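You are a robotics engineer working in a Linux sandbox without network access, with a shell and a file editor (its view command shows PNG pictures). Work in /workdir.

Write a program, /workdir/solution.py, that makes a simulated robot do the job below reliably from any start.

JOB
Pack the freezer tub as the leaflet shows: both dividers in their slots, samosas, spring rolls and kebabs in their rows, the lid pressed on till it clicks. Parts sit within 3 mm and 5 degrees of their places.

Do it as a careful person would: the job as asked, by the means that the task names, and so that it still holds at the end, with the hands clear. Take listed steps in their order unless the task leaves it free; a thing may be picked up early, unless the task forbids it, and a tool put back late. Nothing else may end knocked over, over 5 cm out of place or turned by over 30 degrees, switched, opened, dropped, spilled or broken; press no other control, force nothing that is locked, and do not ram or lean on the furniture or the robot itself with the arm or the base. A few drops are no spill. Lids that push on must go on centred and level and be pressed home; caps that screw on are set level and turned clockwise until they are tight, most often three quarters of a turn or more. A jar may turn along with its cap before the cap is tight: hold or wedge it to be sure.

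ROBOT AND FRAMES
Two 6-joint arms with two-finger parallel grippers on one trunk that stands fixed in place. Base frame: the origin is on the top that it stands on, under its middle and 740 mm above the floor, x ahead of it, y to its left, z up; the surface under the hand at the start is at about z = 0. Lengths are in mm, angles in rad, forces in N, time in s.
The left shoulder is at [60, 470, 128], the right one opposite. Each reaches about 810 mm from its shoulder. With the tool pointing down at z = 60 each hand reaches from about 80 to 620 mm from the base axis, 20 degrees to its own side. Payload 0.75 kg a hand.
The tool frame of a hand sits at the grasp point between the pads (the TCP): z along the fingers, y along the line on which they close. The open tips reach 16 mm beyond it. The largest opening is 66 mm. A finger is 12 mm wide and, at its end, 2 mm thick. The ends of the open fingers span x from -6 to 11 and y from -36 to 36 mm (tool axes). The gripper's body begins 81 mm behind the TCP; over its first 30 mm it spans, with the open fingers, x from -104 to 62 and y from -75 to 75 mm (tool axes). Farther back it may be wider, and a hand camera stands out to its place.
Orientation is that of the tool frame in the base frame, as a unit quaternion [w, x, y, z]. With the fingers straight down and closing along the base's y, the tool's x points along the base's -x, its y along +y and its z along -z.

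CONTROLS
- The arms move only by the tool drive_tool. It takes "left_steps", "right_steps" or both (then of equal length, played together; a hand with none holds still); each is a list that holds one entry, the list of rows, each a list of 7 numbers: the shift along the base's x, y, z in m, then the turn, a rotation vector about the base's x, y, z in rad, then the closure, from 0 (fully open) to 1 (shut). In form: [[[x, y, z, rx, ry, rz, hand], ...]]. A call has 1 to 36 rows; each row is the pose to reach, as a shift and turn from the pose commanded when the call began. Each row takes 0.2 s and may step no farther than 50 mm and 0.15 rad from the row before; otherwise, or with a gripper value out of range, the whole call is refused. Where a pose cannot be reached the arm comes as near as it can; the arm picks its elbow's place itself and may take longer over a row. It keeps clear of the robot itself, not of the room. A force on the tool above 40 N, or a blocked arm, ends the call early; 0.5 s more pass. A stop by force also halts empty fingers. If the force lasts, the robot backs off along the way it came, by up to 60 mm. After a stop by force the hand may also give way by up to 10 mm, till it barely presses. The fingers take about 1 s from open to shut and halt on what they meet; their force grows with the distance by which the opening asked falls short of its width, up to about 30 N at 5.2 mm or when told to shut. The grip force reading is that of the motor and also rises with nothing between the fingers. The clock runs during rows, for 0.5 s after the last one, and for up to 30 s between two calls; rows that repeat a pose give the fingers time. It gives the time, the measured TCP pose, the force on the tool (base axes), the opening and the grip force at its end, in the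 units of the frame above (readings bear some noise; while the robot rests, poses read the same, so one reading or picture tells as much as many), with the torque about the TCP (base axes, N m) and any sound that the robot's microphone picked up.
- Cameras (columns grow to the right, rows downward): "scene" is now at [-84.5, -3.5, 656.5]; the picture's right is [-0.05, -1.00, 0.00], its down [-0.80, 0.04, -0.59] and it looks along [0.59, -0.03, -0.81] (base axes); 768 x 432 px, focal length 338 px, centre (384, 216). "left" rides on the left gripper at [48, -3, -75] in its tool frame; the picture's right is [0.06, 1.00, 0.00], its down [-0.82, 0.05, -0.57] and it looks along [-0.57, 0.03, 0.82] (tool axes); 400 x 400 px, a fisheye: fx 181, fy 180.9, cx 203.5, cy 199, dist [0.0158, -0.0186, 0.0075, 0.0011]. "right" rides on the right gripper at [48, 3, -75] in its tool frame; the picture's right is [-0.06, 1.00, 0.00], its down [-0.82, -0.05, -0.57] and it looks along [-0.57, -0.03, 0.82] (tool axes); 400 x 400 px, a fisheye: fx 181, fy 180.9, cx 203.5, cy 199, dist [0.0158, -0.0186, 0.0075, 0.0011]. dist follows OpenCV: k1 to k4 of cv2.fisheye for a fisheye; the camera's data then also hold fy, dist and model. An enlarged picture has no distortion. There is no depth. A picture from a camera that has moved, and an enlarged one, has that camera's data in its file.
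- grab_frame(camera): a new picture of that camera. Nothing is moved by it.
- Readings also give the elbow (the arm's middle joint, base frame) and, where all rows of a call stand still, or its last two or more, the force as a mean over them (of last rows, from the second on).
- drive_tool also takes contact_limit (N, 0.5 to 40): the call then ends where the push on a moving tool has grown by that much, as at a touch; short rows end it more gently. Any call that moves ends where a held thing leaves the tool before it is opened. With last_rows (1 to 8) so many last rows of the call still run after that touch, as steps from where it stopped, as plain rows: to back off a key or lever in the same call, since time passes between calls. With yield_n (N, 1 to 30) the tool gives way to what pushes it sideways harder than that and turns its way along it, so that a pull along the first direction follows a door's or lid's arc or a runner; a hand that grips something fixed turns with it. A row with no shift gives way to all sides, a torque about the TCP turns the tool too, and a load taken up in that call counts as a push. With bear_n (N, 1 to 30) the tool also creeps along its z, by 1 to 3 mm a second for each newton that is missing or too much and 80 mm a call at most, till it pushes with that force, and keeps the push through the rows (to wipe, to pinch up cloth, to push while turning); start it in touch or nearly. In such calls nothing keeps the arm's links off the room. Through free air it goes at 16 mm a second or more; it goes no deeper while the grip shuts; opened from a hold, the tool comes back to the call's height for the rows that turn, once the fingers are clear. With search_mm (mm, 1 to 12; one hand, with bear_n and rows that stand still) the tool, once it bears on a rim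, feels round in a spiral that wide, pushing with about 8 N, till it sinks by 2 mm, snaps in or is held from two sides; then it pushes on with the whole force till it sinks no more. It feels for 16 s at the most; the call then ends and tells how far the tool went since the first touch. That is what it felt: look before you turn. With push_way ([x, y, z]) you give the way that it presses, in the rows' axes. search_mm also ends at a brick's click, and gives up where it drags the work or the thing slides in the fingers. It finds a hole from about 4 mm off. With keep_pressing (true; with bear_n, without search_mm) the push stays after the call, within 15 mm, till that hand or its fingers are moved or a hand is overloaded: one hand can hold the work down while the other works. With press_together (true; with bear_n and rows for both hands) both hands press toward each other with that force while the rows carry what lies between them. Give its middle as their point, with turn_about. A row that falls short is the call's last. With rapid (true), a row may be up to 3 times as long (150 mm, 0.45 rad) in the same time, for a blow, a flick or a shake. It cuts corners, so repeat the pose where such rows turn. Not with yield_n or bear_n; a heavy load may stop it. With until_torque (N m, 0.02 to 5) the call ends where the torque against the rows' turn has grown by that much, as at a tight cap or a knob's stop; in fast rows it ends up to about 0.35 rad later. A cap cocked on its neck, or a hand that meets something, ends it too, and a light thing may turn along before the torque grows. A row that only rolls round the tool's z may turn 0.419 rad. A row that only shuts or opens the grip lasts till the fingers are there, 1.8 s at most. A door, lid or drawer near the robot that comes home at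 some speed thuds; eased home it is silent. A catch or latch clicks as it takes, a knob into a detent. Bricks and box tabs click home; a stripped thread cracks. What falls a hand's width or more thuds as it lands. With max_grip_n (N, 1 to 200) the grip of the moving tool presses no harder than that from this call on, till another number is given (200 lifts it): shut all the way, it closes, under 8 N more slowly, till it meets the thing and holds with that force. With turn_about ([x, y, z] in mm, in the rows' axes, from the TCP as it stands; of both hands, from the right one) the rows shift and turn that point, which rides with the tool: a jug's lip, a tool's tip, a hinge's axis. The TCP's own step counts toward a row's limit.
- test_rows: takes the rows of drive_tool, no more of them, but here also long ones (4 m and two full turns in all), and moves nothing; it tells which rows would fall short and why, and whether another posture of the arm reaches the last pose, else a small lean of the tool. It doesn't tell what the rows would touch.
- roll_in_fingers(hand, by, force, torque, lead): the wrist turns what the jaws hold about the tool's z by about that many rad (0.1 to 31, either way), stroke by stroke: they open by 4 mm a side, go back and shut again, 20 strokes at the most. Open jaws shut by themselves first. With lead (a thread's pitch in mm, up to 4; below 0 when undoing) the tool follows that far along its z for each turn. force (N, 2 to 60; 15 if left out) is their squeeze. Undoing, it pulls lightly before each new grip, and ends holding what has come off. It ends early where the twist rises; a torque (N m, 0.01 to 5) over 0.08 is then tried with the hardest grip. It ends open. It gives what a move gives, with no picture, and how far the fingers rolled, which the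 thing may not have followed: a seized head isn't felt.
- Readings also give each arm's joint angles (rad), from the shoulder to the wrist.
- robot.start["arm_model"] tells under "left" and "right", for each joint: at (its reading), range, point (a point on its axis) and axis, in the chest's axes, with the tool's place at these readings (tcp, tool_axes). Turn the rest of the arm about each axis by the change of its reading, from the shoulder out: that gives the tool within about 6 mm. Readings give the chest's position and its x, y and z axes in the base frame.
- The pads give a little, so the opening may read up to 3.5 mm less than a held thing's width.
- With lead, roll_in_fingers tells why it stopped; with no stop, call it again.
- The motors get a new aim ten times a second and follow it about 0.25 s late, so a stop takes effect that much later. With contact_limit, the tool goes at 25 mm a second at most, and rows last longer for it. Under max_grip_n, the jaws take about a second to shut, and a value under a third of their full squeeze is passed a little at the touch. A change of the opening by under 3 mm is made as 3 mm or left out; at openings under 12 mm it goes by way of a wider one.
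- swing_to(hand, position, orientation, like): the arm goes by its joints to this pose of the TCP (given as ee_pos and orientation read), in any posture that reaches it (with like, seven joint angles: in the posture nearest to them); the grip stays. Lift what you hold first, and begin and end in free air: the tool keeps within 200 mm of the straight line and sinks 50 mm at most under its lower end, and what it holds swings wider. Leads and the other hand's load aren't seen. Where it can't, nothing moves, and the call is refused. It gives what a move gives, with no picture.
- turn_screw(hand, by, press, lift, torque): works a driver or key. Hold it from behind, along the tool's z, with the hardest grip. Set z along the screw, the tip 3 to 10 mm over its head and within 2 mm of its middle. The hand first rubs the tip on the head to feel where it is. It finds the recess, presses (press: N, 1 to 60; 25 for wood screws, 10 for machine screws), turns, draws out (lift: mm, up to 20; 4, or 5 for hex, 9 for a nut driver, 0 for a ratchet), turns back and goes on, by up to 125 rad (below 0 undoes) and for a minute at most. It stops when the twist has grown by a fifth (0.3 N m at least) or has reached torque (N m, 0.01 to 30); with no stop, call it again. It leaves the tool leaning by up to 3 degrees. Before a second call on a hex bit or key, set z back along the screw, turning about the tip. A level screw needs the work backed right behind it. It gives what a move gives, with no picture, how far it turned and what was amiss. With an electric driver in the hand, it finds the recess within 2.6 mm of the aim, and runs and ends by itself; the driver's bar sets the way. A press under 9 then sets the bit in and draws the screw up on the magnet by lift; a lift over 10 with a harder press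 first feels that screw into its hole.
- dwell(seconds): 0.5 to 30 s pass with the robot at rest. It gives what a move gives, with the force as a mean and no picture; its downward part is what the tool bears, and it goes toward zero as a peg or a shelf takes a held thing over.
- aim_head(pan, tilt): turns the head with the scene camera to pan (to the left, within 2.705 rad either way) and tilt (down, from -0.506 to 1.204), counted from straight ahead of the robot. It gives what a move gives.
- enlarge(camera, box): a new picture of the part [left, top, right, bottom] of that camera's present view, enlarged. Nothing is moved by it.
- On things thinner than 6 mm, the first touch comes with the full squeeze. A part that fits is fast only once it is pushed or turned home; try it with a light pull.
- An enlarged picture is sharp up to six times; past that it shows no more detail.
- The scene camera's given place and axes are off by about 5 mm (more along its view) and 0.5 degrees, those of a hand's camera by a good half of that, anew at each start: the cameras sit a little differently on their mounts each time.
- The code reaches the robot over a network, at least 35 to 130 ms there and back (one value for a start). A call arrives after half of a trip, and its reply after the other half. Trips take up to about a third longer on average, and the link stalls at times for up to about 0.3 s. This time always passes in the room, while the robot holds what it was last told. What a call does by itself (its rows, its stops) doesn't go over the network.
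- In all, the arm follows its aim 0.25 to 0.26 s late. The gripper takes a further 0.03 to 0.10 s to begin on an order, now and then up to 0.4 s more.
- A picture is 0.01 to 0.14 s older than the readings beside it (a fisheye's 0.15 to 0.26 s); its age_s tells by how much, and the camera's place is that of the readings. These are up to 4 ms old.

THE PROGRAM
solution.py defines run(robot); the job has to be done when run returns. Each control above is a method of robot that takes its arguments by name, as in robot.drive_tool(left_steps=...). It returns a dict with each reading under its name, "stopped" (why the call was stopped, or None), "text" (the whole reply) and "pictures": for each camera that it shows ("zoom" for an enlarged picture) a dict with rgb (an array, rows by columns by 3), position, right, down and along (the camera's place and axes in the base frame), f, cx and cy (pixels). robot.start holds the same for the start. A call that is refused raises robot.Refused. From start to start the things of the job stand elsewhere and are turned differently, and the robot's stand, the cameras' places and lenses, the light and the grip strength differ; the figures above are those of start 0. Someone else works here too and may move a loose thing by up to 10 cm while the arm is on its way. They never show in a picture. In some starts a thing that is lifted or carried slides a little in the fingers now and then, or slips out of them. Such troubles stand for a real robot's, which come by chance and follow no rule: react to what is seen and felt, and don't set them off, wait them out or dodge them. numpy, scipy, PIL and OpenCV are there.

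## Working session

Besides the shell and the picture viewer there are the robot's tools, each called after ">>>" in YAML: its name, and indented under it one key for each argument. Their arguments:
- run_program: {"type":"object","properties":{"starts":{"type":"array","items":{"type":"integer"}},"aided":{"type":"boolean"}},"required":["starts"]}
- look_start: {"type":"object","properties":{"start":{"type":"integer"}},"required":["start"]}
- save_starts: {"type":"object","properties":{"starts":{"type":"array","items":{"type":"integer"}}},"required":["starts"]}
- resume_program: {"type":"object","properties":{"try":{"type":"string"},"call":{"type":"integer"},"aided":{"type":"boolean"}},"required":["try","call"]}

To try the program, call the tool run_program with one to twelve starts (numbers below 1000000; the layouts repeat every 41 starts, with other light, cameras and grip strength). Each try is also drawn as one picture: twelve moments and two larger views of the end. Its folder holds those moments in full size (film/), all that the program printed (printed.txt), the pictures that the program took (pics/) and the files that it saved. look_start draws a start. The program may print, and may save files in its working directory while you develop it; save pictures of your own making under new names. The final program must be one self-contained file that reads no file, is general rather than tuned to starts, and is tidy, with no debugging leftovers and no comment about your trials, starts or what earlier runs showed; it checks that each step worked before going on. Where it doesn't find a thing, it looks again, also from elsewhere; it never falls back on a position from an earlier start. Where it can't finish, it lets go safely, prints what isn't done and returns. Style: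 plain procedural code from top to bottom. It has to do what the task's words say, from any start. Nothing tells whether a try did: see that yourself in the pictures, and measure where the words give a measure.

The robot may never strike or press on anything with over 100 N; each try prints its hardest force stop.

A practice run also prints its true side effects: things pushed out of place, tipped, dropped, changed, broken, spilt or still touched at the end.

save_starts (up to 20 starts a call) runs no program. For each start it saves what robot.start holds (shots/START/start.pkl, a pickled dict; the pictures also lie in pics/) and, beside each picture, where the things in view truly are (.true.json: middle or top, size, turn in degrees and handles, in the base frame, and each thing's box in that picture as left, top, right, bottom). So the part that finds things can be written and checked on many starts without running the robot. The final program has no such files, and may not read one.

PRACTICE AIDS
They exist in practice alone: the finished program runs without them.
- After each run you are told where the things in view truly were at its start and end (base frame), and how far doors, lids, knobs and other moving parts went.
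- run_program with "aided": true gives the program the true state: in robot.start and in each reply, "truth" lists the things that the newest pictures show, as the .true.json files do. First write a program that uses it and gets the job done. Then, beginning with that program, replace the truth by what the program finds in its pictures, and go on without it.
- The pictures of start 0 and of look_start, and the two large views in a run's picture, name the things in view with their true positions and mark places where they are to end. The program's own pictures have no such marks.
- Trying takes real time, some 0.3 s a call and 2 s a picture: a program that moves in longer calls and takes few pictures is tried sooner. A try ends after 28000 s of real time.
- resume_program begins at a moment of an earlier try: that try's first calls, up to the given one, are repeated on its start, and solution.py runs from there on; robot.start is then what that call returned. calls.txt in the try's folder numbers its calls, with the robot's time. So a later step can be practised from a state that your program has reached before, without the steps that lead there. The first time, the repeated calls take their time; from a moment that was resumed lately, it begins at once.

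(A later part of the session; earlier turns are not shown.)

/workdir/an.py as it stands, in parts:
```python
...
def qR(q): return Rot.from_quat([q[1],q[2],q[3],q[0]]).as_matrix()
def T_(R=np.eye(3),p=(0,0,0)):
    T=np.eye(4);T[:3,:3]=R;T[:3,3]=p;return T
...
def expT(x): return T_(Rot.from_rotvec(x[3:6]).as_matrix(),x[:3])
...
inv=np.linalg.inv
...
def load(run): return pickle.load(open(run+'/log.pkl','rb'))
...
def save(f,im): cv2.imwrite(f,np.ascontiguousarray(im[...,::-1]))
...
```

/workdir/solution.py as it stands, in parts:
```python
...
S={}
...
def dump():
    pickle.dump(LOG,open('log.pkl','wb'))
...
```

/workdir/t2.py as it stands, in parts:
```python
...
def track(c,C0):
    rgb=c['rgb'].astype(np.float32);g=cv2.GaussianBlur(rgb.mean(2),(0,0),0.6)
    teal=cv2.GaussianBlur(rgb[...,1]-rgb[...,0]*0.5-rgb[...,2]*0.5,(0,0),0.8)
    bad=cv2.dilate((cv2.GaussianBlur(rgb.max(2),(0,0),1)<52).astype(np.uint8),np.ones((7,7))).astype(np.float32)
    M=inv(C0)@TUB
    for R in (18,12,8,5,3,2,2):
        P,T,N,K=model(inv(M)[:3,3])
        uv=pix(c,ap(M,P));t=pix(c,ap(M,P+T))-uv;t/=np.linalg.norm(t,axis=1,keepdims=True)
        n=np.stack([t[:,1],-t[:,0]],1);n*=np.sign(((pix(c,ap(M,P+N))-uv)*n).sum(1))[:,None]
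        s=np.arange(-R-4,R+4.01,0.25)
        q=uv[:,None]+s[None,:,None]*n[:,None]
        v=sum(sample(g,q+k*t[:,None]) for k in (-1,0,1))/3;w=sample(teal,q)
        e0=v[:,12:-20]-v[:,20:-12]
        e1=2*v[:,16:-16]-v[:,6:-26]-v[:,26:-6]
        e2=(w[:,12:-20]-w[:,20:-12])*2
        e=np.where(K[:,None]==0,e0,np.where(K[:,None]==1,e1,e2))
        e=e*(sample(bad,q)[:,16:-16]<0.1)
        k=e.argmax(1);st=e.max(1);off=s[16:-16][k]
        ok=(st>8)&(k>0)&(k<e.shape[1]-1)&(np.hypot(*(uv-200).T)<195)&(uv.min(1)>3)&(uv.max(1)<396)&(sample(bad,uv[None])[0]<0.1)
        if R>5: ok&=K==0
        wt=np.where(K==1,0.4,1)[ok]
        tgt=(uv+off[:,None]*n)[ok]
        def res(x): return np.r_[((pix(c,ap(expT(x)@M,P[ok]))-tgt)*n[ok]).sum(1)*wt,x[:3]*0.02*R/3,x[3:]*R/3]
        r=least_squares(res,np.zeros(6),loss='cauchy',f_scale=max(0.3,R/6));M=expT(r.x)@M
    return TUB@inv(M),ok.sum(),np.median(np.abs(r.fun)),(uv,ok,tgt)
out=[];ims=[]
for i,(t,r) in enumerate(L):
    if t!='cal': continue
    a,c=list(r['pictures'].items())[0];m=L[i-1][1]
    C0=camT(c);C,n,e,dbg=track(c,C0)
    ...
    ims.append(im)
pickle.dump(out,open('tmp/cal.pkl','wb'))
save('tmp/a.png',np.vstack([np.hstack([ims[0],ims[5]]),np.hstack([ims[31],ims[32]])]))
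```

```bash
cd /workdir; cat >> an.py <<'EOF'
def Ry(a): c,s=np.cos(a),np.sin(a);return np.array([[c,0,s],[0,1,0],[-s,0,c]])
def Rz(a): c,s=np.cos(a),np.sin(a);return np.array([[c,-s,0],[s,c,0],[0,0,1]])
SH={'left':np.array([60,470,128.]),'right':np.array([60,-470,128.])}
def frames(arm,q):
    R1=Rz(q[0]);R2=R1@Ry(q[1]);e=SH[arm]+R2@[60,0,300];R3=R2@Ry(q[2]);w=e+R3@[0,0,300]
    R4=R3@Rz(q[3]);R5=R4@Ry(q[4]);R6=R5@Rz(q[5])
    return [SH[arm],SH[arm],e,w,w,w],[R1[:,2],R2[:,1],R3[:,1],R4[:,2],R5[:,1],R6[:,2]],T_(R6,w+R6@[0,0,199.7])
def fk(arm,q): return frames(arm,q)[2]
def jac(arm,q):
    ps,ax,T=frames(arm,q);return np.array([np.r_[np.cross(a,T[:3,3]-p),a] for p,a in zip(ps,ax)]).T
def qread(m,a):
    q=np.array(m[a+'_joint angles'])[[0,1,3,4,5,6]]
    return q*([-1,1,1,-1,1,-1] if a=='left' else 1)
def toolT(m,a): return T_(qR(m[a+'_orientation']),m[a+'_ee_pos'])
def perr(A,B): return np.r_[A[:3,3]-B[:3,3],Rot.from_matrix(A[:3,:3]@B[:3,:3].T).as_rotvec()]
def ikn(a,T,q):
    q=np.array(q,float)
    for _ in range(8): q=q+np.linalg.lstsq(jac(a,q),perr(T,fk(a,q)),rcond=None)[0]
    return q
EOF
cat > t3.py <<'EOF'
from an import *
exec(open('t2.py').read().split('out=[];ims')[0].replace('(18,12,8,5,3,2,2)','(4,3,2,2)'))
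D=pickle.load(open('tmp/cal.pkl','rb'))
pics=[list(r['pictures'].values())[0] for t,r in L if t=='cal']
for arm in('right','left'):
    I=[i for i,d in enumerate(D) if d[0]==arm]
    E=np.array([perr(fk(arm,qread(D[i][1],arm)),toolT(D[i][1],arm)) for i in I]);print('fk err',E.mean(0),E.std(0))
    Q=np.array([ikn(arm,toolT(D[i][1],arm),qread(D[i][1],arm)) for i in I])
    X=[inv(toolT(D[i][1],arm))@D[i][2] for i in I];X0=T_(Rot.from_matrix([x[:3,:3] for x in X]).mean().as_matrix(),np.mean([x[:3,3] for x in X],0));print(np.round(X0,4).tolist())
    Cs=[D[i][3] for i in I];good=np.array([D[i][4]>190 and D[i][5]>0.15 for i in I])
    def pred(x,k): return fk(arm,Q[k]+x[:6])@expT(x[6:12])@X0
    def res(x): return np.r_[np.concatenate([perr(Cs[k],pred(x,k))*[1,1,1,150,150,150] for k in range(30) if good[k]]),x[:6]*10,x[6:9]/4,x[9:]*60]
    for it in range(3):
        s=least_squares(res,np.zeros(12),loss='cauchy',f_scale=1)
        tr=[track(pics[i],pred(s.x,k)) for k,i in enumerate(I)];Cs=[t[0] for t in tr];good=np.array([t[1]>130 for t in tr])
    print(arm,'joint off deg',np.degrees(s.x[:6]),'mount',s.x[6:9],np.degrees(s.x[9:]))
    for k in range(30):
        Tt=Cs[k]@inv(expT(s.x[6:12])@X0);e=perr(Tt,fk(arm,Q[k]+s.x[:6]))
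        print(tr[k][1],e[:3],np.degrees(e[3:]),'dq',np.degrees(ikn(arm,Tt,Q[k])-Q[k]-s.x[:6]),np.sign(Q[k]-Q[k-1]).astype(int))
EOF
python3 t3.py
```

```text
fk err [ 0.16  0.31 -0.33  0.    0.    0.  ] [0.28 0.21 0.36 0.   0.   0.  ]
[[-0.0585, -0.8162, -0.5748, 47.7452], [0.9983, -0.0483, -0.033, 2.2371], [-0.0009, -0.5757, 0.8177, -75.6562], [0.0, 0.0, 0.0, 1.0]]
right joint off deg [-0.65  0.15 -0.08  1.58  0.94 -0.57] mount [-8.81  2.19  1.54] [-0.08  0.05 -0.  ]
194 [-0.6  -0.19  0.24] [-0.19 -0.12 -0.12] dq [ 0.12 -0.07  0.07 -0.21  0.06  0.27] [-1  1  1  1 -1  1]
256 [ 1.1   0.33 -0.08] [-0.01  0.02 -0.06] dq [-0.09  0.2  -0.26  0.01  0.09 -0.03] [ 1 -1  1  1 -1 -1]
166 [-1.64  1.69 -0.18] [-0.16 -0.35  0.06] dq [ 0.46 -0.05  0.14 -0.59 -0.21  0.63] [-1  1  1 -1 -1  1]
235 [0.49 0.57 0.23] [-0.36  0.1  -0.09] dq [ 0.05  1.   -1.9  -0.14  1.24  0.14] [ 1  1 -1  1  1  1]
186 [ 0.17 -0.7   0.45] [ 0.19 -0.07  0.05] dq [-0.07 -0.31  0.43  0.02 -0.32 -0.13] [ 1 -1  1 -1 -1  1]
215 [ 0.18 -2.24  0.3 ] [0.03 0.3  0.01] dq [-0.3  -0.15  0.21  0.23  0.24 -0.29] [-1 -1  1  1 -1 -1]
218 [-0.47  0.47 -0.19] [-0.22 -0.29 -0.06] dq [ 0.23 -0.01  0.05 -0.36 -0.07  0.32] [ 1  1 -1 -1  1  1]
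245 [ 2.05 -0.32  0.9 ] [0.43 0.23 0.17] dq [-0.38  0.09 -0.29  0.35  0.12 -0.59] [ 1 -1  1  1  1  1]
206 [-0.1   0.22  0.68] [-0.21  0.13 -0.06] dq [ 0.03  0.86 -1.77 -0.02  1.16  0.11] [-1  1 -1 -1  1 -1]
286 [ 2.37 -0.12  0.06] [0.24 0.23 0.15] dq [-0.36  0.27 -0.45  0.31  0.13 -0.51] [ 1 -1  1 -1 -1  1]
222 [-0.08  0.71  0.43] [-0.38 -0.05 -0.15] dq [ 0.17  0.4  -0.78 -0.32  0.66  0.32] [-1  1 -1  1 -1 -1]
250 [-0.1  -0.87 -0.79] [-0.01 -0.15  0.05] dq [-0.   -2.05  4.21 -0.21 -2.23 -0.28] [-1  1 -1  1  1  1]
196 [-0.74 -4.17 -0.46] [ 1.23  0.13 -0.2 ] dq [-0.47 -1.86  3.32  0.76 -2.41 -0.42] [ 1 -1  1 -1 -1 -1]
209 [ 0.27 -8.04 -1.94] [ 2.41 -0.03 -0.23] dq [-0.98 -2.95  5.25  1.24 -4.44 -0.58] [ 1 -1  1 -1 -1  1]
231 [-0.02  0.55  0.8 ] [-0.23  0.24 -0.07] dq [ 0.04  0.54 -1.13  0.05  0.87  0.33] [-1  1 -1  1  1 -1]
240 [-0.04  1.35 -0.41] [ 0.07 -0.29 -0.01] dq [ 0.19  0.04  0.01 -0.16 -0.31  0.23] [ 1 -1  1 -1 -1  1]
285 [ 0.47  0.63 -1.17] [-0.06 -0.12  0.07] dq [ 0.07  0.14 -0.01 -0.13 -0.17 -0.02] [-1  1 -1  1  1 -1]
305 [0.54 0.38 0.4 ] [-0.2  -0.    0.09] dq [ 0.04  0.28 -0.55 -0.13  0.42  0.02] [ 1  1 -1  1 -1  1]
216 [-2.01 -0.52 -0.73] [-0.13  0.31 -0.14] dq [ 0.07 -1.01  2.13  0.16 -0.84  0.22] [ 1  1 -1 -1  1 -1]
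218 [0.83 0.49 0.95] [-0.4   0.42  0.03] dq [ 0.03  0.53 -1.09 -0.15  1.03  0.45] [-1 -1  1  1 -1 -1]
195 [-0.51 -2.38 -1.49] [ 0.4  -0.23  0.03] dq [-0.21 -0.67  1.22  0.14 -0.98 -0.36] [ 1 -1  1 -1 -1  1]
234 [-0.61 -0.04 -3.15] [ 0.15 -0.53  0.16] dq [ 0.21 -0.36  1.13 -0.33 -1.2   0.05] [ 1  1 -1 -1  1  1]
275 [ 0.31 -0.8  -0.63] [-0.03  0.05  0.09] dq [-0.08 -0.56  1.22 -0.02 -0.61 -0.18] [ 1  1 -1 -1  1 -1]
297 [3.08 0.54 0.79] [0.13 0.24 0.06] dq [-0.33  0.83 -1.61  0.3   0.86 -0.28] [ 1 -1  1  1 -1  1]
274 [-0.4  -0.15 -0.11] [ 0.03 -0.23 -0.05] dq [ 0.08 -1.59  3.15 -0.23 -1.73 -0.09] [-1  1 -1 -1  1 -1]
240 [-1.2  -3.6  -1.09] [ 0.36 -0.14  0.18] dq [-0.13 -0.98  1.76  0.07 -1.18 -0.26] [ 1 -1  1 -1 -1 -1]
159 [-1.09 -0.43 -2.06] [ 0.35 -0.66  0.21] dq [ 0.26 -0.54  1.24 -0.4  -1.3   0.4 ] [-1 -1  1 -1  1  1]
258 [0.56 0.81 0.59] [-0.44  0.03  0.  ] dq [ 0.12  0.55 -1.02 -0.26  0.82  0.12] [-1  1 -1  1  1 -1]
307 [ 0.65 -0.45  0.76] [0.09 0.03 0.24] dq [-0.11  0.04 -0.2   0.05  0.19 -0.31] [-1  1 -1  1  1  1]
233 [ 0.28 -1.85  0.43] [ 0.16  0.19 -0.16] dq [-0.25 -0.35  0.5   0.23 -0.18 -0.08] [ 1  1  1 -1 -1 -1]
fk err [ 0.13 -0.32 -0.12 -0.    0.   -0.  ] [0.28 0.23 0.4  0.   0.   0.  ]
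[[0.0614, -0.8158, -0.5751, 47.5574], [0.9981, 0.0502, 0.0353, -2.3053], [0.0, -0.5762, 0.8173, -75.4723], [0.0, 0.0, 0.0, 1.0]]
left joint off deg [-0.61 -0.59  0.97 -0.1  -1.84 -3.27] mount [-3.32 -0.73  1.34] [ 0.44  0.18 -0.07]
276 [ 1.61 -1.68  9.45] [-1.37 -1.13 -0.07] dq [ 0.01 -0.29 -1.33  0.04 -0.15  0.1 ] [ 1  1 -1 -1  1  1]
196 [ 0.49 -4.18  1.9 ] [0.31 0.03 0.03] dq [-0.43  0.6  -1.35  0.38  0.85 -0.8 ] [ 1 -1  1 -1 -1  1]
305 [ 0.5  -1.04  1.08] [ 0.05 -0.14  0.14] dq [-0.11  0.15 -0.45  0.15  0.17 -0.31] [-1 -1 -1 -1  1 -1]
203 [-0.12 -1.    0.77] [0.05 0.4  0.12] dq [ 0.06  0.32 -0.66 -0.32  0.58 -0.02] [-1  1 -1  1 -1 -1]
182 [0.07 1.05 0.38] [-0.07  0.06 -0.02] dq [ 0.13 -0.16  0.21 -0.09 -0.02  0.17] [ 1  1 -1 -1  1  1]
153 [ 0.36  0.99 -0.08] [-0.12 -0.15 -0.03] dq [ 0.09 -0.25  0.44  0.03 -0.39  0.09] [-1 -1  1  1 -1 -1]
244 [0.31 0.91 0.13] [-0.    0.16 -0.13] dq [ 0.15 -0.   -0.02 -0.12  0.14  0.27] [ 1 -1 -1 -1  1  1]
160 [-2.9   0.66 -0.05] [-0.07 -1.09  0.11] dq [-0.54 -1.02  1.7   0.97 -1.45 -0.89] [ 1 -1  1  1 -1 -1]
225 [-0.23  0.29  0.42] [-0.23 -0.18 -0.06] dq [ 0.02 -0.3   0.41 -0.04 -0.37  0.16] [ 1  1 -1 -1  1  1]
185 [-0.9   0.77 -1.01] [-0.35 -0.6  -0.15] dq [-0.13 -0.67  1.32  0.27 -1.29 -0.03] [-1 -1  1  1 -1 -1]
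267 [ 0.07 -0.98  0.42] [0.54 0.35 0.25] dq [-0.04  0.98 -1.81 -0.01  1.5   0.07] [-1  1 -1  1  1 -1]
228 [-0.07 -0.66  1.15] [-0.1  -0.44  0.44] dq [-0.17 -0.29  0.22  0.23 -0.44 -0.57] [ 1 -1  1 -1 -1  1]
194 [-0.35 -0.18  0.27] [-0.21 -0.09  0.01] dq [-0.03 -0.18  0.22 -0.05 -0.27 -0.04] [-1 -1  1  1  1 -1]
244 [ 0.21  1.11 -0.07] [ 0.14 -0.16 -0.24] dq [ 0.03 -0.21  0.38  0.16 -0.15  0.29] [ 1  1 -1 -1  1 -1]
150 [-0.18 -0.65 -0.91] [-0.62  0.61  0.04] dq [ 0.3   0.09  0.15 -0.87 -0.23  0.57] [-1 -1  1 -1 -1  1]
147 [ 0.36 -0.59  0.48] [-0.03  0.17 -0.01] dq [ 0.05  0.19 -0.38 -0.15  0.27  0.08] [ 1 -1 -1  1  1 -1]
187 [-0.39  0.6  -0.24] [-0.21  0.18  0.23] dq [ 0.1  -0.32  0.61 -0.28 -0.39 -0.13] [-1  1 -1 -1  1  1]
238 [-0.24  0.8  -0.37] [0.35 0.14 0.05] dq [-0.    0.16 -0.2   0.08  0.41 -0.01] [ 1  1 -1  1  1  1]
174 [-1.51 -0.88 -1.53] [ 0.66 -1.   -0.13] dq [-0.72 -0.05  0.41  1.25 -0.45 -0.91] [ 1 -1  1 -1 -1 -1]
180 [-1.31 -0.49 -0.61] [0.36 0.54 0.38] dq [-0.03  1.08 -1.93 -0.2   1.5  -0.05] [-1  1 -1  1  1 -1]
132 [-3.75  0.71 -1.04] [ 0.6  -1.54 -0.15] dq [-0.82 -1.53  2.95  1.42 -1.96 -0.85] [ 1 -1  1 -1 -1  1]
121 [-1.17 -0.38 -1.  ] [ 0.06 -0.67 -0.05] dq [-0.37 -0.31  0.71  0.58 -0.79 -0.48] [-1 -1  1 -1 -1 -1]
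253 [-0.87  2.25 -1.24] [-0.39 -0.04  0.09] dq [ 0.13 -1.32  2.54 -0.21 -1.57 -0.1 ] [-1  1 -1  1  1  1]
115 [-0.81 -0.72 -0.66] [ 0.56 -0.16 -0.16] dq [-0.33  0.28 -0.3   0.43  0.35 -0.27] [ 1 -1  1 -1 -1 -1]
200 [ 0.23 -1.26  0.81] [-0.01  0.21  0.13] dq [-0.    0.26 -0.56 -0.17  0.42 -0.1 ] [-1 -1  1 -1 -1  1]
263 [-1.47 -0.35  0.03] [ 0.19 -0.64  0.1 ] dq [-0.47 -0.17  0.35  0.81 -0.22 -0.77] [-1 -1 -1  1 -1  1]
159 [-2.46  0.46 -1.01] [ 0.04 -0.72 -0.01] dq [-0.38 -0.83  1.57  0.5  -1.2  -0.41] [ 1  1 -1 -1  1 -1]
126 [-0.07  0.47  0.18] [ 0.04 -0.03  0.06] dq [ 0.01 -0.09  0.12  0.04 -0.02 -0.05] [ 1 -1  1  1 -1 -1]
200 [-2.5  -0.06 -0.21] [ 0.21 -0.22 -0.16] dq [-0.32 -2.04  4.06  0.2  -1.98 -0.31] [-1  1 -1  1  1  1]
136 [-1.48  1.86 -2.52] [-0.21 -1.39 -0.3 ] dq [-0.38 -1.08  2.45  1.18 -2.29 -0.81] [-1 -1  1  1 -1 -1]
```

```bash
cd /workdir
cat an.py > solution.py; cat >> solution.py <<'EOF'
LOG=[];S={};CMD={}
def keep(r,tag='',**kw):
    if 'left_ee_pos' in r: S['r']=r
    LOG.append((tag,dict(r,cmd=dict(CMD),**kw)))
    return r
DOWN=np.diag([-1.,1,-1])
def ori(yaw=0,tx=0,ty=0):
    return Rot.from_rotvec(np.radians([tx,ty,0])).as_matrix()@Rot.from_euler('z',yaw,degrees=True).as_matrix()@DOWN
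def cmd(robot,a,T,g=0,hold=0,tag='',step=40,**kw):
    e=perr(T,CMD[a]);n=int(max(1,np.ceil(np.linalg.norm(e[:3])/step),np.ceil(np.linalg.norm(e[3:])/0.13)))
    rows=[[float(x) for x in np.r_[e[:3]*i/n/1000,e[3:]*i/n,g]] for i in range(1,n+1)]
    rows+=[rows[-1]]*hold
    CMD[a]=T
    return keep(robot.drive_tool(**{a+'_steps':[rows]},**kw),tag,arm=a)
def run(robot):
    for a in('left','right'): CMD[a]=toolT(robot.start,a)
    keep(robot.start)
    rng=np.random.default_rng(0)
    for a,sg in (('right',-1),('left',1)):
        for p in ([430,sg*80,130],[300,sg*330,130],[170,sg*150,130],[500,sg*300,130]):
            T=T_(ori(0),p);cmd(robot,a,T,tag='big')
            q0=ikn(a,T,qread(S['r'],a))
            for i in range(16):
                q=q0+rng.uniform(-1,1,6)*[.02,.02,.035,.05,.05,.05]
                cmd(robot,a,fk(a,q),tag='small',hold=(0,2)[i%2])
        cmd(robot,a,T_(ori(0),[380,sg*70,140]),tag='big')
        for g in (0,0.3,0.6,0.95):
            cmd(robot,a,CMD[a],g=g,hold=4,tag='grip')
            keep(robot.grab_frame(camera=a),'fing',arm=a)
            keep(robot.enlarge(camera=a,box=[120,110,280,270]),'fingz',arm=a)
        cmd(robot,a,T_(ori(0),[350,sg*400,230]),tag='big')
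    pickle.dump(LOG,open('log.pkl','wb'))
EOF
```

```text
(no output)
```

>>> run_program:
  starts: [0,6]

```text
start 0: the program ran to its end; ended at 175 s after 164 calls; force stops 0; side effects: none; picture: runs/006_start0/film.png
truly, at the start (base frame, mm): freezer tub middle [402.0, -8.0, 33.0], turned -90.0 degrees; teal divider middle [245.0, -8.0, 38.0], turned -90.0 degrees; teal divider middle [205.0, -8.0, 38.0], turned -90.0 degrees; samosa middle [146.0, 318.0, 11.0], turned -133.0 degrees; samosa middle [397.0, 280.0, 23.0], turned -31.0 degrees; samosa middle [534.0, 360.0, 14.0], turned 36.0 degrees; spring roll middle [435.0, 380.0, 24.0], turned -87.0 degrees; spring roll middle [355.0, 393.0, 24.0], turned -88.0 degrees; spring roll middle [153.0, 148.0, 12.0], turned -115.0 degrees; spring roll middle [306.0, 267.0, 24.0], turned -93.0 degrees; kebab middle [465.0, 187.0, 21.0], turned -90.0 degrees; kebab middle [385.0, 187.0, 21.0], turned -20.0 degrees; kebab middle [155.0, 63.0, 9.0], turned 179.0 degrees; kebab middle [237.0, 274.0, 21.0], turned -31.0 degrees; clear lid middle [378.0, -304.0, 27.0], turned 0.0 degrees; yellow napkin middle [386.0, -594.0, 18.0], its own corners [[355.0, -617.0, 1.0], [272.0, -558.0, 13.0], [461.0, -622.0, 18.0], [483.0, -660.0, 1.0]], 20% lying open
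truly, at the end (base frame, mm): freezer tub middle [402.0, -8.0, 33.0], turned -90.0 degrees; teal divider middle [245.0, -8.0, 38.0], turned -90.0 degrees; teal divider middle [205.0, -8.0, 38.0], turned -90.0 degrees; samosa middle [146.0, 318.0, 11.0], turned -133.0 degrees; samosa middle [397.0, 280.0, 23.0], turned -31.0 degrees; samosa middle [534.0, 360.0, 14.0], turned 36.0 degrees; spring roll middle [435.0, 380.0, 24.0], turned -87.0 degrees; spring roll middle [355.0, 393.0, 24.0], turned -88.0 degrees; spring roll middle [153.0, 148.0, 12.0], turned -115.0 degrees; spring roll middle [306.0, 267.0, 24.0], turned -93.0 degrees; kebab middle [465.0, 187.0, 21.0], turned -90.0 degrees; kebab middle [385.0, 187.0, 21.0], turned -20.0 degrees; kebab middle [155.0, 63.0, 9.0], turned 179.0 degrees; kebab middle [237.0, 274.0, 21.0], turned -31.0 degrees; clear lid middle [378.0, -304.0, 27.0], turned 0.0 degrees; yellow napkin middle [386.0, -594.0, 18.0], its own corners [[355.0, -617.0, 1.0], [272.0, -558.0, 13.0], [461.0, -622.0, 18.0], [483.0, -660.0, 1.0]], 20% lying open

start 6: the program ran to its end; ended at 171 s after 164 calls; force stops 0; side effects: none; picture: runs/006_start6/film.png
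truly, at the start (base frame, mm): freezer tub middle [402.0, -8.0, 33.0], turned -90.0 degrees; teal divider middle [245.0, -8.0, 38.0], turned -90.0 degrees; teal divider middle [205.0, -8.0, 38.0], turned -90.0 degrees; samosa middle [112.0, 287.0, 11.0], turned 76.0 degrees; samosa middle [353.0, 273.0, 23.0], turned -102.0 degrees; samosa middle [452.0, 304.0, 23.0], turned -172.0 degrees; spring roll middle [515.0, 335.0, 24.0], turned -84.0 degrees; spring roll middle [368.0, 395.0, 24.0], turned -179.0 degrees; spring roll middle [257.0, 173.0, 24.0], turned -15.0 degrees; spring roll middle [187.0, 293.0, 24.0], turned 76.0 degrees; kebab middle [464.0, 171.0, 21.0], turned -135.0 degrees; kebab middle [340.0, 168.0, 21.0], turned -77.0 degrees; kebab middle [149.0, 99.0, 9.0], turned -49.0 degrees; kebab middle [206.0, 390.0, 21.0], turned -102.0 degrees; clear lid middle [350.0, -300.0, 27.0], turned 0.0 degrees; yellow napkin middle [386.0, -594.0, 18.0], its own corners [[355.0, -617.0, 1.0], [272.0, -558.0, 13.0], [461.0, -622.0, 18.0], [483.0, -660.0, 1.0]], 20% lying open
truly, at the end (base frame, mm): freezer tub middle [402.0, -8.0, 33.0], turned -90.0 degrees; teal divider middle [245.0, -8.0, 38.0], turned -90.0 degrees; teal divider middle [205.0, -8.0, 38.0], turned -90.0 degrees; samosa middle [112.0, 287.0, 11.0], turned 76.0 degrees; samosa middle [353.0, 273.0, 23.0], turned -102.0 degrees; samosa middle [452.0, 304.0, 23.0], turned -172.0 degrees; spring roll middle [515.0, 335.0, 24.0], turned -84.0 degrees; spring roll middle [368.0, 395.0, 24.0], turned -179.0 degrees; spring roll middle [257.0, 173.0, 24.0], turned -15.0 degrees; spring roll middle [187.0, 293.0, 24.0], turned 76.0 degrees; kebab middle [464.0, 171.0, 21.0], turned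 -135.0 degrees; kebab middle [340.0, 168.0, 21.0], turned -77.0 degrees; kebab middle [149.0, 99.0, 9.0], turned -49.0 degrees; kebab middle [206.0, 390.0, 21.0], turned -102.0 degrees; clear lid middle [350.0, -300.0, 27.0], turned 0.0 degrees; yellow napkin middle [386.0, -594.0, 18.0], its own corners [[355.0, -617.0, 1.0], [272.0, -558.0, 13.0], [461.0, -622.0, 18.0], [483.0, -660.0, 1.0]], 20% lying open
```

```bash
cd /workdir; python3 -c "import matplotlib; print(matplotlib.__version__)"; cat > t4.py <<'EOF'
from an import *
for run in ('runs/006_start0','runs/006_start6'):
  L=load(run)
  for a in('right','left'):
    rows=[]
    prev=None
    for t,r in L:
        if t in('big','small') and r['arm']==a:
            q=ikn(a,toolT(r,a),qread(r,a));qc=ikn(a,r['cmd'][a],q)
            tau=jac(a,q).T@np.r_[np.array(r[a+'_force'])/1000,r[a+'_torque']]
            if prev is not None and t=='small': rows.append((q,qc,prev[0],prev[1],tau))
            prev=(q,qc)
    q,qc,qp,qcp,tau=[np.array(x) for x in zip(*rows)]
    print(run,a)
    for b in range(4):
        sl=slice(b*16,b*16+16);e=(qc-q)[sl]*1000;dq=(q-qp)[sl]*1000;o=''
        for j in range(6):
            up=e[dq[:,j]>2,j];dn=e[dq[:,j]<-2,j]
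            k=np.polyfit(e[:,j],tau[sl,j],1)
            o+=' |%5.1f d%4.1f s%3.1f k%4.0f z%5.1f'%((up.mean()+dn.mean())/2,(up.mean()-dn.mean())/2,np.r_[up-up.mean(),dn-dn.mean()].std(),-k[0]*1000,-k[1]/k[0])
        print(o)
    if run.endswith('0') and a=='right':
        for i in range(16): print((qc-qcp)[i]*1000,(q-qp)[i]*1000,(qc-q)[i]*1000)
EOF
python3 t4.py
```

```text
runs/006_start0 right
 | -3.1 d 1.3 s1.4 k  27 z -2.2 |-12.3 d 5.4 s6.6 k  25 z-17.9 |  2.2 d 6.4 s6.7 k  84 z  0.6 | 12.2 d 2.9 s2.4 k   4 z 14.4 | -4.7 d 2.3 s4.5 k -12 z  8.8 | -3.5 d 3.5 s2.9 k   0 z-45.8
 | -2.7 d 2.3 s2.3 k   2 z 13.7 |  5.2 d 7.7 s4.7 k  36 z  3.9 | -1.5 d 7.0 s2.2 k 135 z -2.4 |  7.8 d 3.2 s2.8 k   9 z  9.8 | -4.4 d 2.8 s2.3 k  97 z -7.0 | -5.7 d 1.8 s3.7 k  -3 z -6.8
 | -5.4 d 3.0 s1.8 k  50 z -7.4 | -6.7 d 8.4 s5.3 k  18 z  2.2 |  3.9 d 7.5 s2.7 k 140 z  3.8 | 15.4 d 3.9 s2.7 k   1 z-32.0 |-12.1 d 4.8 s2.2 k  -3 z 12.0 |-10.6 d 2.8 s3.3 k  -0 z-184.8
 | -1.3 d 1.8 s1.1 k  39 z -0.4 |-12.0 d10.4 s4.3 k  32 z  2.7 | -6.0 d 6.8 s4.8 k 116 z -3.7 |  5.5 d 3.6 s2.5 k   4 z 11.4 |  3.6 d 2.1 s2.8 k  59 z  6.6 | -3.6 d 2.2 s2.1 k  -2 z -2.2
[  5.48  -9.21 -32.13 -48.35  31.33  41.28] [  2.18   0.89 -34.15 -54.06  24.69  36.73] [-0.4  -8.62 -5.73 12.33 -2.85  3.06]
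[ -1.21  18.39  35.19  91.85   0.26 -91.  ] [  0.69  14.29  14.99  89.37   5.75 -80.27] [-2.3  -4.52 14.47 14.81 -8.34 -7.67]
[ 10.03 -27.84  13.02 -75.94   4.73  53.87] [  8.31   1.55  15.13 -67.64   3.33  43.27] [ -0.58 -33.91  12.36   6.51  -6.94   2.94]
[-22.31  15.56 -49.09  -5.14 -19.26  10.57] [-19.66  -2.4  -24.71  -7.42 -23.74  13.96] [ -3.23 -15.94 -12.02   8.8   -2.45  -0.45]
[12.63 -1.56 67.82 85.66  1.49  0.33] [14.99  2.83 51.66 76.12  2.3   5.59] [ -5.59 -20.33   4.14  18.33  -3.26  -5.71]
[  2.92   0.21 -60.35 -25.93 -16.02 -34.02] [ -0.08  -3.54 -43.77 -19.74 -16.87 -30.29] [ -2.59 -16.59 -12.43  12.14  -2.41  -9.44]
[ -8.1   20.02  55.93 -36.37   4.62   1.16] [ -5.44   4.25  32.81 -33.13   3.29  -6.15] [-5.26 -0.82 10.69  8.9  -1.08 -2.12]
[  4.34 -22.06 -37.97  53.25 -34.44  30.13] [  0.27   1.26 -34.93  43.96 -21.32  31.13] [ -1.19 -24.14   7.64  18.19 -14.19  -3.12]
[-20.41  19.79  27.68 -65.09  64.93 -56.46] [-16.56  -0.62  27.04 -55.97  48.07 -48.22] [ -5.05  -3.73   8.28   9.06   2.67 -11.36]
[ 10.08 -27.29 -23.57  55.7  -64.58  -0.65] [  6.     0.98 -26.73  52.05 -49.45  -6.43] [ -0.97 -32.    11.44  12.71 -12.46  -5.58]
[  2.74   1.93 -25.17 -21.6    6.81  62.  ] [  1.2   -2.25  -2.6  -16.19  -5.02  54.85] [  0.57 -27.82 -11.14   7.3   -0.64   1.57]
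[ -8.2   29.74  19.2  -47.48  33.04  25.52] [ -2.73   1.22   5.52 -49.67  29.43  27.68] [-4.9   0.7   2.55  9.48  2.98 -0.6 ]
[ 9.63  0.5   9.43 31.97 -0.89  6.79] [ 5.17  5.59  2.87 27.82  8.77  2.03] [-0.44 -4.39  9.12 13.63 -6.68  4.16]
[ 20.34 -19.78  18.05   7.22  -9.09 -20.93] [21.71  0.38 15.36 10.46 -9.08 -9.81] [ -1.8  -24.55  11.81  10.39  -6.69  -6.96]
[-21.37  10.98  -3.26  43.46 -41.44  -5.68] [-19.3   -2.83   3.78  36.2  -37.98  -7.05] [ -3.88 -10.75   4.76  17.66 -10.15  -5.59]
[ 20.51   9.34 -48.75  -6.84  86.63  22.82] [ 19.63   2.99 -36.85  -1.71  74.54  18.92] [-3.   -4.41 -7.14 12.53  1.94 -1.69]
runs/006_start0 left
 |  4.7 d 2.1 s1.9 k -17 z  1.9 | -5.6 d 6.2 s10.2 k  33 z  3.9 | -9.8 d 6.3 s6.0 k  94 z -5.2 |-11.0 d 2.3 s2.7 k  13 z-10.4 |  3.4 d 4.2 s4.1 k  39 z 11.1 |  4.2 d 2.6 s2.6 k   2 z  4.8
 |  4.9 d 3.3 s1.8 k  -1 z-10.4 |  4.7 d 7.5 s1.7 k  17 z  6.5 | -5.6 d 6.8 s1.0 k 152 z -5.0 | -7.4 d 1.9 s2.6 k  11 z -7.3 | -3.9 d 4.4 s2.3 k  53 z -4.3 |  6.9 d 2.7 s2.6 k   2 z  4.1
 |  7.7 d 2.0 s1.9 k  21 z 11.9 | -4.4 d 8.7 s0.4 k   7 z  0.2 | -3.0 d 8.3 s2.8 k 154 z -2.8 |-13.8 d 2.4 s3.2 k  11 z-10.2 | -6.7 d 5.6 s2.8 k  58 z -7.8 | 13.9 d 1.8 s2.5 k   2 z 11.4
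 |  1.8 d 1.7 s1.9 k -11 z 10.9 |  nan d nan s8.9 k  25 z -6.8 |-10.1 d 6.2 s3.5 k 154 z-10.4 | -5.3 d 2.7 s2.5 k   3 z-24.3 |  4.7 d 3.5 s2.6 k 124 z  4.1 |  2.6 d 1.5 s2.8 k   1 z-16.4
runs/006_start6 right
 | -2.7 d 1.4 s0.9 k  23 z  1.3 |-18.3 d 6.6 s8.5 k  28 z -5.6 | -3.7 d-0.3 s7.8 k  65 z -2.2 | 10.8 d 3.1 s1.8 k   3 z 22.1 |  0.6 d 2.0 s5.7 k  19 z  3.1 | -3.4 d 2.5 s2.4 k   0 z-214.3
 | -2.3 d 2.5 s3.3 k   8 z -0.9 |  2.9 d 8.2 s3.0 k  27 z  3.7 | -3.0 d 6.0 s3.6 k 111 z -3.6 |  7.3 d 3.2 s2.8 k   9 z  8.3 | -2.2 d 2.1 s2.9 k  20 z-12.9 | -6.3 d 3.1 s5.4 k   2 z -3.5
 | -5.5 d 3.1 s2.2 k   3 z -9.8 | -4.5 d 6.9 s5.1 k  19 z  2.4 | -2.2 d 7.3 s2.0 k  97 z -2.3 | 16.1 d 3.7 s2.7 k  10 z 15.3 | -7.1 d 2.4 s2.7 k -16 z -6.4 |-11.1 d 2.2 s3.7 k   1 z-11.8
 |  0.4 d 2.9 s1.9 k  18 z  3.5 | -2.8 d12.3 s2.1 k  29 z 14.4 |-19.1 d 4.4 s4.5 k 107 z-15.9 |  4.4 d 4.8 s1.9 k   1 z 23.5 | 10.1 d 1.9 s2.8 k  78 z 12.1 | -1.4 d 0.1 s2.5 k   3 z -2.0
runs/006_start6 left
 |  2.7 d-0.0 s1.8 k  38 z  3.8 |-10.2 d 6.9 s6.9 k  16 z  8.1 |-15.9 d 5.3 s8.1 k  49 z -7.2 | -8.9 d 3.9 s2.5 k   4 z -4.7 |  6.6 d 3.1 s5.7 k  86 z  9.7 |  1.5 d 1.5 s2.9 k   2 z -1.1
 |  4.4 d 2.0 s1.8 k  -7 z -1.2 |  3.8 d 5.5 s6.4 k  15 z 10.8 | -5.3 d 6.9 s2.2 k 138 z -5.4 | -7.1 d 2.7 s2.7 k   9 z -4.5 | -1.6 d 5.3 s3.8 k  50 z -4.2 |  6.2 d 2.8 s5.2 k  -0 z 10.6
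 |  5.5 d 1.3 s1.5 k  -8 z  5.5 | -2.9 d 8.9 s1.4 k   3 z 17.7 | -6.5 d 7.4 s4.5 k 125 z -5.8 |-14.5 d 3.5 s2.6 k   7 z-14.4 | -5.3 d 4.8 s2.6 k  52 z -7.2 | 10.4 d 1.5 s3.1 k   0 z-11.2
 |  2.3 d 1.8 s1.8 k -28 z  0.7 | -5.2 d 6.1 s8.6 k  28 z -6.4 |-13.2 d 6.5 s7.1 k  81 z-13.7 | -4.4 d 3.1 s2.6 k   9 z -1.2 | 10.3 d 5.1 s2.6 k 104 z  9.9 |  3.3 d 2.6 s2.8 k   0 z 15.8Traceback (most recent call last):
  File "<string>", line 1, in <module>
    import matplotlib; print(matplotlib.__version__)
    ^^^^^^^^^^^^^^^^^
ModuleNotFoundError: No module named 'matplotlib'
/workdir/t4.py:20: RuntimeWarning: Mean of empty slice.
  o+=' |%5.1f d%4.1f s%3.1f k%4.0f z%5.1f'%((up.mean()+dn.mean())/2,(up.mean()-dn.mean())/2,np.r_[up-up.mean(),dn-dn.mean()].std(),-k[0]*1000,-k[1]/k[0])
numpy/_core/_methods.py:144: RuntimeWarning: invalid value encountered in scalar divide
  ret = ret.dtype.type(ret / rcount)
```

```bash
cd /workdir; cat >> an.py <<'EOF'
def qbest(m,a):
    q0=qread(m,a);T=toolT(m,a);el=np.array(m[a+'_elbow'])
    def res(q):
        ps,ax,F=frames(a,q);e=perr(F,T)
        return np.r_[e[:3]/0.1,e[3:]/0.0007,(q-q0)/0.0007,(ps[2]-el)/0.15]
    s=least_squares(res,q0);qbest.last=s.fun
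    return s.x
EOF
cat > t5.py <<'EOF'
from an import *
import sys
for run in sys.argv[1:]:
  L=load(run)
  for a in('right','left'):
    D=[(t,r) for t,r in L if t in('big','small') and r['arm']==a]
    Q=[];F=[]
    for t,r in D: Q.append(qbest(r,a));F.append(qbest.last)
    Q=np.array(Q);print(run,a,'resid',np.mean(F,0),np.std(F,0))
    C=[r['cmd'][a] for t,r in D];small=np.array([t=='small' for t,r in D])
    def feats(q):
        ps,ax,T=frames(a,q);r=lambda p:np.hypot(*(p-SH[a])[:2])/500
        return r(ps[3]),r(ps[3])-r(ps[2])*np.sign(q[1]+.197)
    G=np.array([feats(q) for q in Q])
    def qc(x):
        return np.array([ikn(a,T_(Rot.from_rotvec(x[3:6]/1000).as_matrix()@c[:3,:3]@np.eye(3),c[:3,3]+x[:3]),q) for c,q in zip(C,Q)])
    R0=L[0][1]['cmd'][a][:3,:3]
    def qc(x):
        dR=R0.T@Rot.from_rotvec(x[3:6]/1000).as_matrix()@R0
        return np.array([ikn(a,T_(c[:3,:3]@dR,c[:3,3]+x[:3]),q) for c,q in zip(C,Q)])
    q00=qc(np.zeros(6));Jc=np.stack([qc(np.eye(6)[i])-q00 for i in range(6)],-1)
    def res(x):
        c=(q00+Jc@x[:6])*1000
        d=np.tile(x[6:12],(len(Q),1));g=np.zeros_like(d)
        d[:,1]+=x[12]*G[:,0];d[:,2]+=x[13]*G[:,1];g[:,1]=x[14]*G[:,0];g[:,2]=x[15]*G[:,1]
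        p=np.clip(np.roll(Q,1,0)*1000,c-d+g,c+d+g)
        return (p-Q*1000)[small]
    s=least_squares(lambda x:res(x).ravel(),np.r_[np.zeros(6),2,5,5,3,3,2,5,0,0,0],loss='soft_l1')
    print(' off',s.x[:6],'d',s.x[6:12],'dload',s.x[12:14],'sag',s.x[14:],'rms',res(s.x).std(0), 'start',L[0][1][a+'_ee_pos'])
    if a=='right' and run==sys.argv[1]:
        c=(q00+Jc@s.x[:6])*1000
        for i in list(range(1,17))+list(range(18,28)): print((c[i]-c[i-1]).round(),(Q[i]-Q[i-1])*1000,(c[i]-Q[i]*1000).round())
EOF
python3 t5.py runs/006_start0 runs/006_start6
```

```text
runs/006_start0 right resid [ 0.73  0.5   0.34 -0.16  1.28  0.55 -0.14 -1.43  1.19 -0.4   0.19  0.58  0.71  0.53 -0.32] [0.65 0.6  0.68 0.87 0.75 0.64 0.85 0.84 0.9  0.82 0.74 0.64 1.84 1.99 1.69]
 off [  1.54   0.32   5.66   0.83 -15.78  -0.09] d [  2.29   3.88 -21.9    3.61   3.97   2.81] dload [ 9.24 52.32] sag [20.55 13.7 ] rms [1.77 1.96 4.16 2.43 2.96 3.14] start [395.1, -470.4, 203.1]
[  6.  -8. -35. -49.  33.  40.] [  1.93   1.17 -34.66 -53.71  24.75  36.21] [  3. -13. -16.  -0.   0.   6.]
[ -2.  16.  39.  93.  -2. -90.] [  1.56  13.86  15.65  88.15   5.73 -78.67] [ -0. -11.   7.   5.  -8.  -6.]
[ 10. -27.  12. -77.   6.  53.] [  7.76   0.34  17.43 -67.04   1.14  41.35] [  2. -38.   2.  -5.  -3.   6.]
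[-22.  17. -50.  -5. -19.  11.] [-19.47  -0.52 -28.11  -7.53 -21.08  15.03] [ -1. -21. -21.  -3.  -1.   2.]
[13. -3. 70. 86.  1.  2.] [14.63  0.34 56.26 76.55 -1.46  5.17] [ -3. -25.  -7.   6.   2.  -2.]
[  3.   1. -62. -26. -16. -34.] [  0.22  -0.5  -49.29 -20.42 -12.43 -29.  ] [ -0. -23. -19.   1.  -2.  -7.]
[ -8.  18.  59. -36.   3.   1.] [ -5.44   1.6   37.21 -33.1    0.45  -6.59] [-3. -7.  2. -2.  1. -0.]
[  4. -20. -41.  53. -33.  31.] [  0.39   1.72 -35.02  44.32 -21.8   30.63] [  1. -29.  -4.   6. -10.   1.]
[-21.  18.  31. -64.  63. -58.] [-16.65   0.21  25.33 -56.37  49.36 -48.18] [ -3. -11.   2.  -1.   4. -10.]
[ 10. -26. -25.  55. -64.   1.] [  5.67  -0.43 -24.34  53.01 -50.98  -7.36] [  2. -36.   0.   1.  -9.  -1.]
[  3.   3. -27. -22.   8.  62.] [  1.18  -1.01  -4.97 -16.36  -3.37  55.91] [  4. -32. -22.  -5.   3.   5.]
[ -8.  29.  21. -48.  33.  24.] [ -2.15   1.81   4.43 -50.8   30.22  27.08] [-2. -5. -5. -2.  5.  2.]
[10.  0. 10. 32. -1.  7.] [ 5.04  4.6   4.64 28.05  7.54  2.99] [  2. -10.  -1.   2.  -3.   6.]
[ 20. -20.  18.   7.  -9. -21.] [ 21.68   0.66  14.65  10.62  -8.35 -10.41] [  1. -30.   3.  -1.  -4.  -4.]
[-21.  11.  -3.  43. -42.  -5.] [-19.24  -0.67   0.48  36.08 -35.86  -6.46] [ -1. -19.  -0.   6. -10.  -2.]
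[ 21.  11. -51.  -7.  88.  22.] [ 19.61   0.46 -32.52  -1.77  71.37  18.93] [ -0.  -9. -19.   1.   7.   1.]
[-14.  18.  28.  33.  -2. -26.] [-12.08  -0.72  32.01  25.61  -5.69 -25.09] [-6. -4. -1.  6.  0. -6.]
[ 27.  -1. -44. -29.  -4.  70.] [ 16.48   0.21 -32.89 -19.06  -0.83  55.67] [  4.  -5. -13.  -5.  -3.   8.]
[-31.  -9.  25. -49.  28. -94.] [-26.63  -0.6   12.22 -48.7   22.28 -85.03] [ -1. -13.   0.  -5.   2.  -1.]
[29. -9. 22.  4. 13.  5.] [24.78 -6.59 26.15 -3.87  8.89  5.69] [  3. -16.  -4.   3.   6.  -1.]
[-16.  -3.   3.  49. -59.  20.] [-10.45  -3.05   1.2   46.61 -50.71  17.8 ] [ -3. -16.  -3.   5.  -2.   0.]
[ 22.  -7. -60. -28.  32.  31.] [ 16.24  -4.15 -44.99 -19.19  29.9   30.69] [  3. -18. -17.  -4.   1.   0.]
[-3. 13. 11. 12. 24.  7.] [ 0.44 -3.07  0.68  7.75 20.48  0.84] [-1. -2. -6.  1.  4.  7.]
[  6.  -8.  19.  19.   3. -48.] [  3.12  -0.04  14.8   19.14   2.62 -40.5 ] [  2. -10.  -3.   0.   4.  -1.]
[-21.  23. -36.  21. -44.  70.] [-19.84   8.09 -18.04  21.2  -35.1   66.48] [  0.   4. -20.   1.  -4.   3.]
[-16. -21.   2. -17. -14. -13.] [-14.89  -0.74  -3.87 -12.39 -16.77  -9.37] [ -1. -17. -14.  -4.  -2.  -1.]
runs/006_start0 left resid [ 0.7  -0.39  0.3   0.27  1.01 -0.47  0.09 -1.24  1.12  0.15  0.19 -0.49  0.44 -0.74 -0.36] [0.55 0.69 0.66 0.91 0.66 0.62 0.69 0.66 1.03 0.63 0.75 0.61 1.54 1.72 1.45]
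 off [  0.39  -0.14   4.99  -1.61 -14.65   0.22] d [  2.43  -1.46 -14.57   2.35   4.83   2.29] dload [15.66 38.33] sag [21.35 15.22] rms [1.82 1.84 3.12 2.51 3.1  2.59] start [354.7, 468.3, 258.9]
runs/006_start6 right resid [ 0.65  0.49  0.29 -0.2   1.07  0.49 -0.06 -1.37  1.09 -0.34  0.24  0.52  0.9   0.23  0.29] [0.57 0.64 0.55 0.95 0.8  0.69 0.81 0.88 0.72 0.74 0.77 0.71 2.08 1.88 1.39]
 off [  1.5    0.59   4.93   2.47 -17.05   0.56] d [  2.64  -2.07 111.9    3.74   2.35   2.18] dload [  18.19 -183.57] sag [14.85 20.86] rms [2.31 1.86 6.38 2.14 3.84 3.52] start [395.5, -470.4, 203.5]
runs/006_start6 left resid [ 0.8  -0.48  0.23  0.36  1.15 -0.51  0.05 -1.44  1.16  0.17  0.27 -0.54  0.57 -0.61 -0.09] [0.64 0.62 0.47 0.99 0.9  0.6  0.81 0.84 0.73 0.73 0.64 0.6  1.58 1.68 1.89]
 off [  0.59  -0.01   3.75  -1.7  -14.18  -0.31] d [ 1.24  4.94 25.03  3.61  5.1   1.92] dload [  7.5  -30.57] sag [19.19 14.06] rms [1.8  2.51 4.92 2.34 3.67 3.43] start [333.5, 471.8, 255.7]
```

```bash
cd /workdir
cat > t6.py <<'EOF'
from an import *
L=load('runs/006_start6')
ims=[]
for i,(t,r) in enumerate(L):
    if t=='grip': print(r['arm'],r[r['arm']+'_gripper_width'],r[r['arm']+'_grasp_force'])
    if t=='fingz' and r['arm']=='left':
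        z=r['pictures']['zoom'];print(z['f'],z['cx'],z['cy'])
        ims.append(cv2.resize((255*(z['rgb']/255)**0.5).astype(np.uint8),None,fx=2,fy=2,interpolation=cv2.INTER_CUBIC))
save('tmp/a.png',np.vstack([np.hstack(ims[:2]),np.hstack(ims[2:])]))
EOF
python3 t6.py
```

```text
right 65.9 0.0
right 46.0 0.1
right 26.0 0.1
right 4.0 0.1
left 65.9 0.2
386.6 209.9 225.6
left 46.0 0.1
386.6 209.9 225.6
left 26.0 0.1
386.6 209.9 225.6
left 4.0 0.1
386.6 209.9 225.6
```

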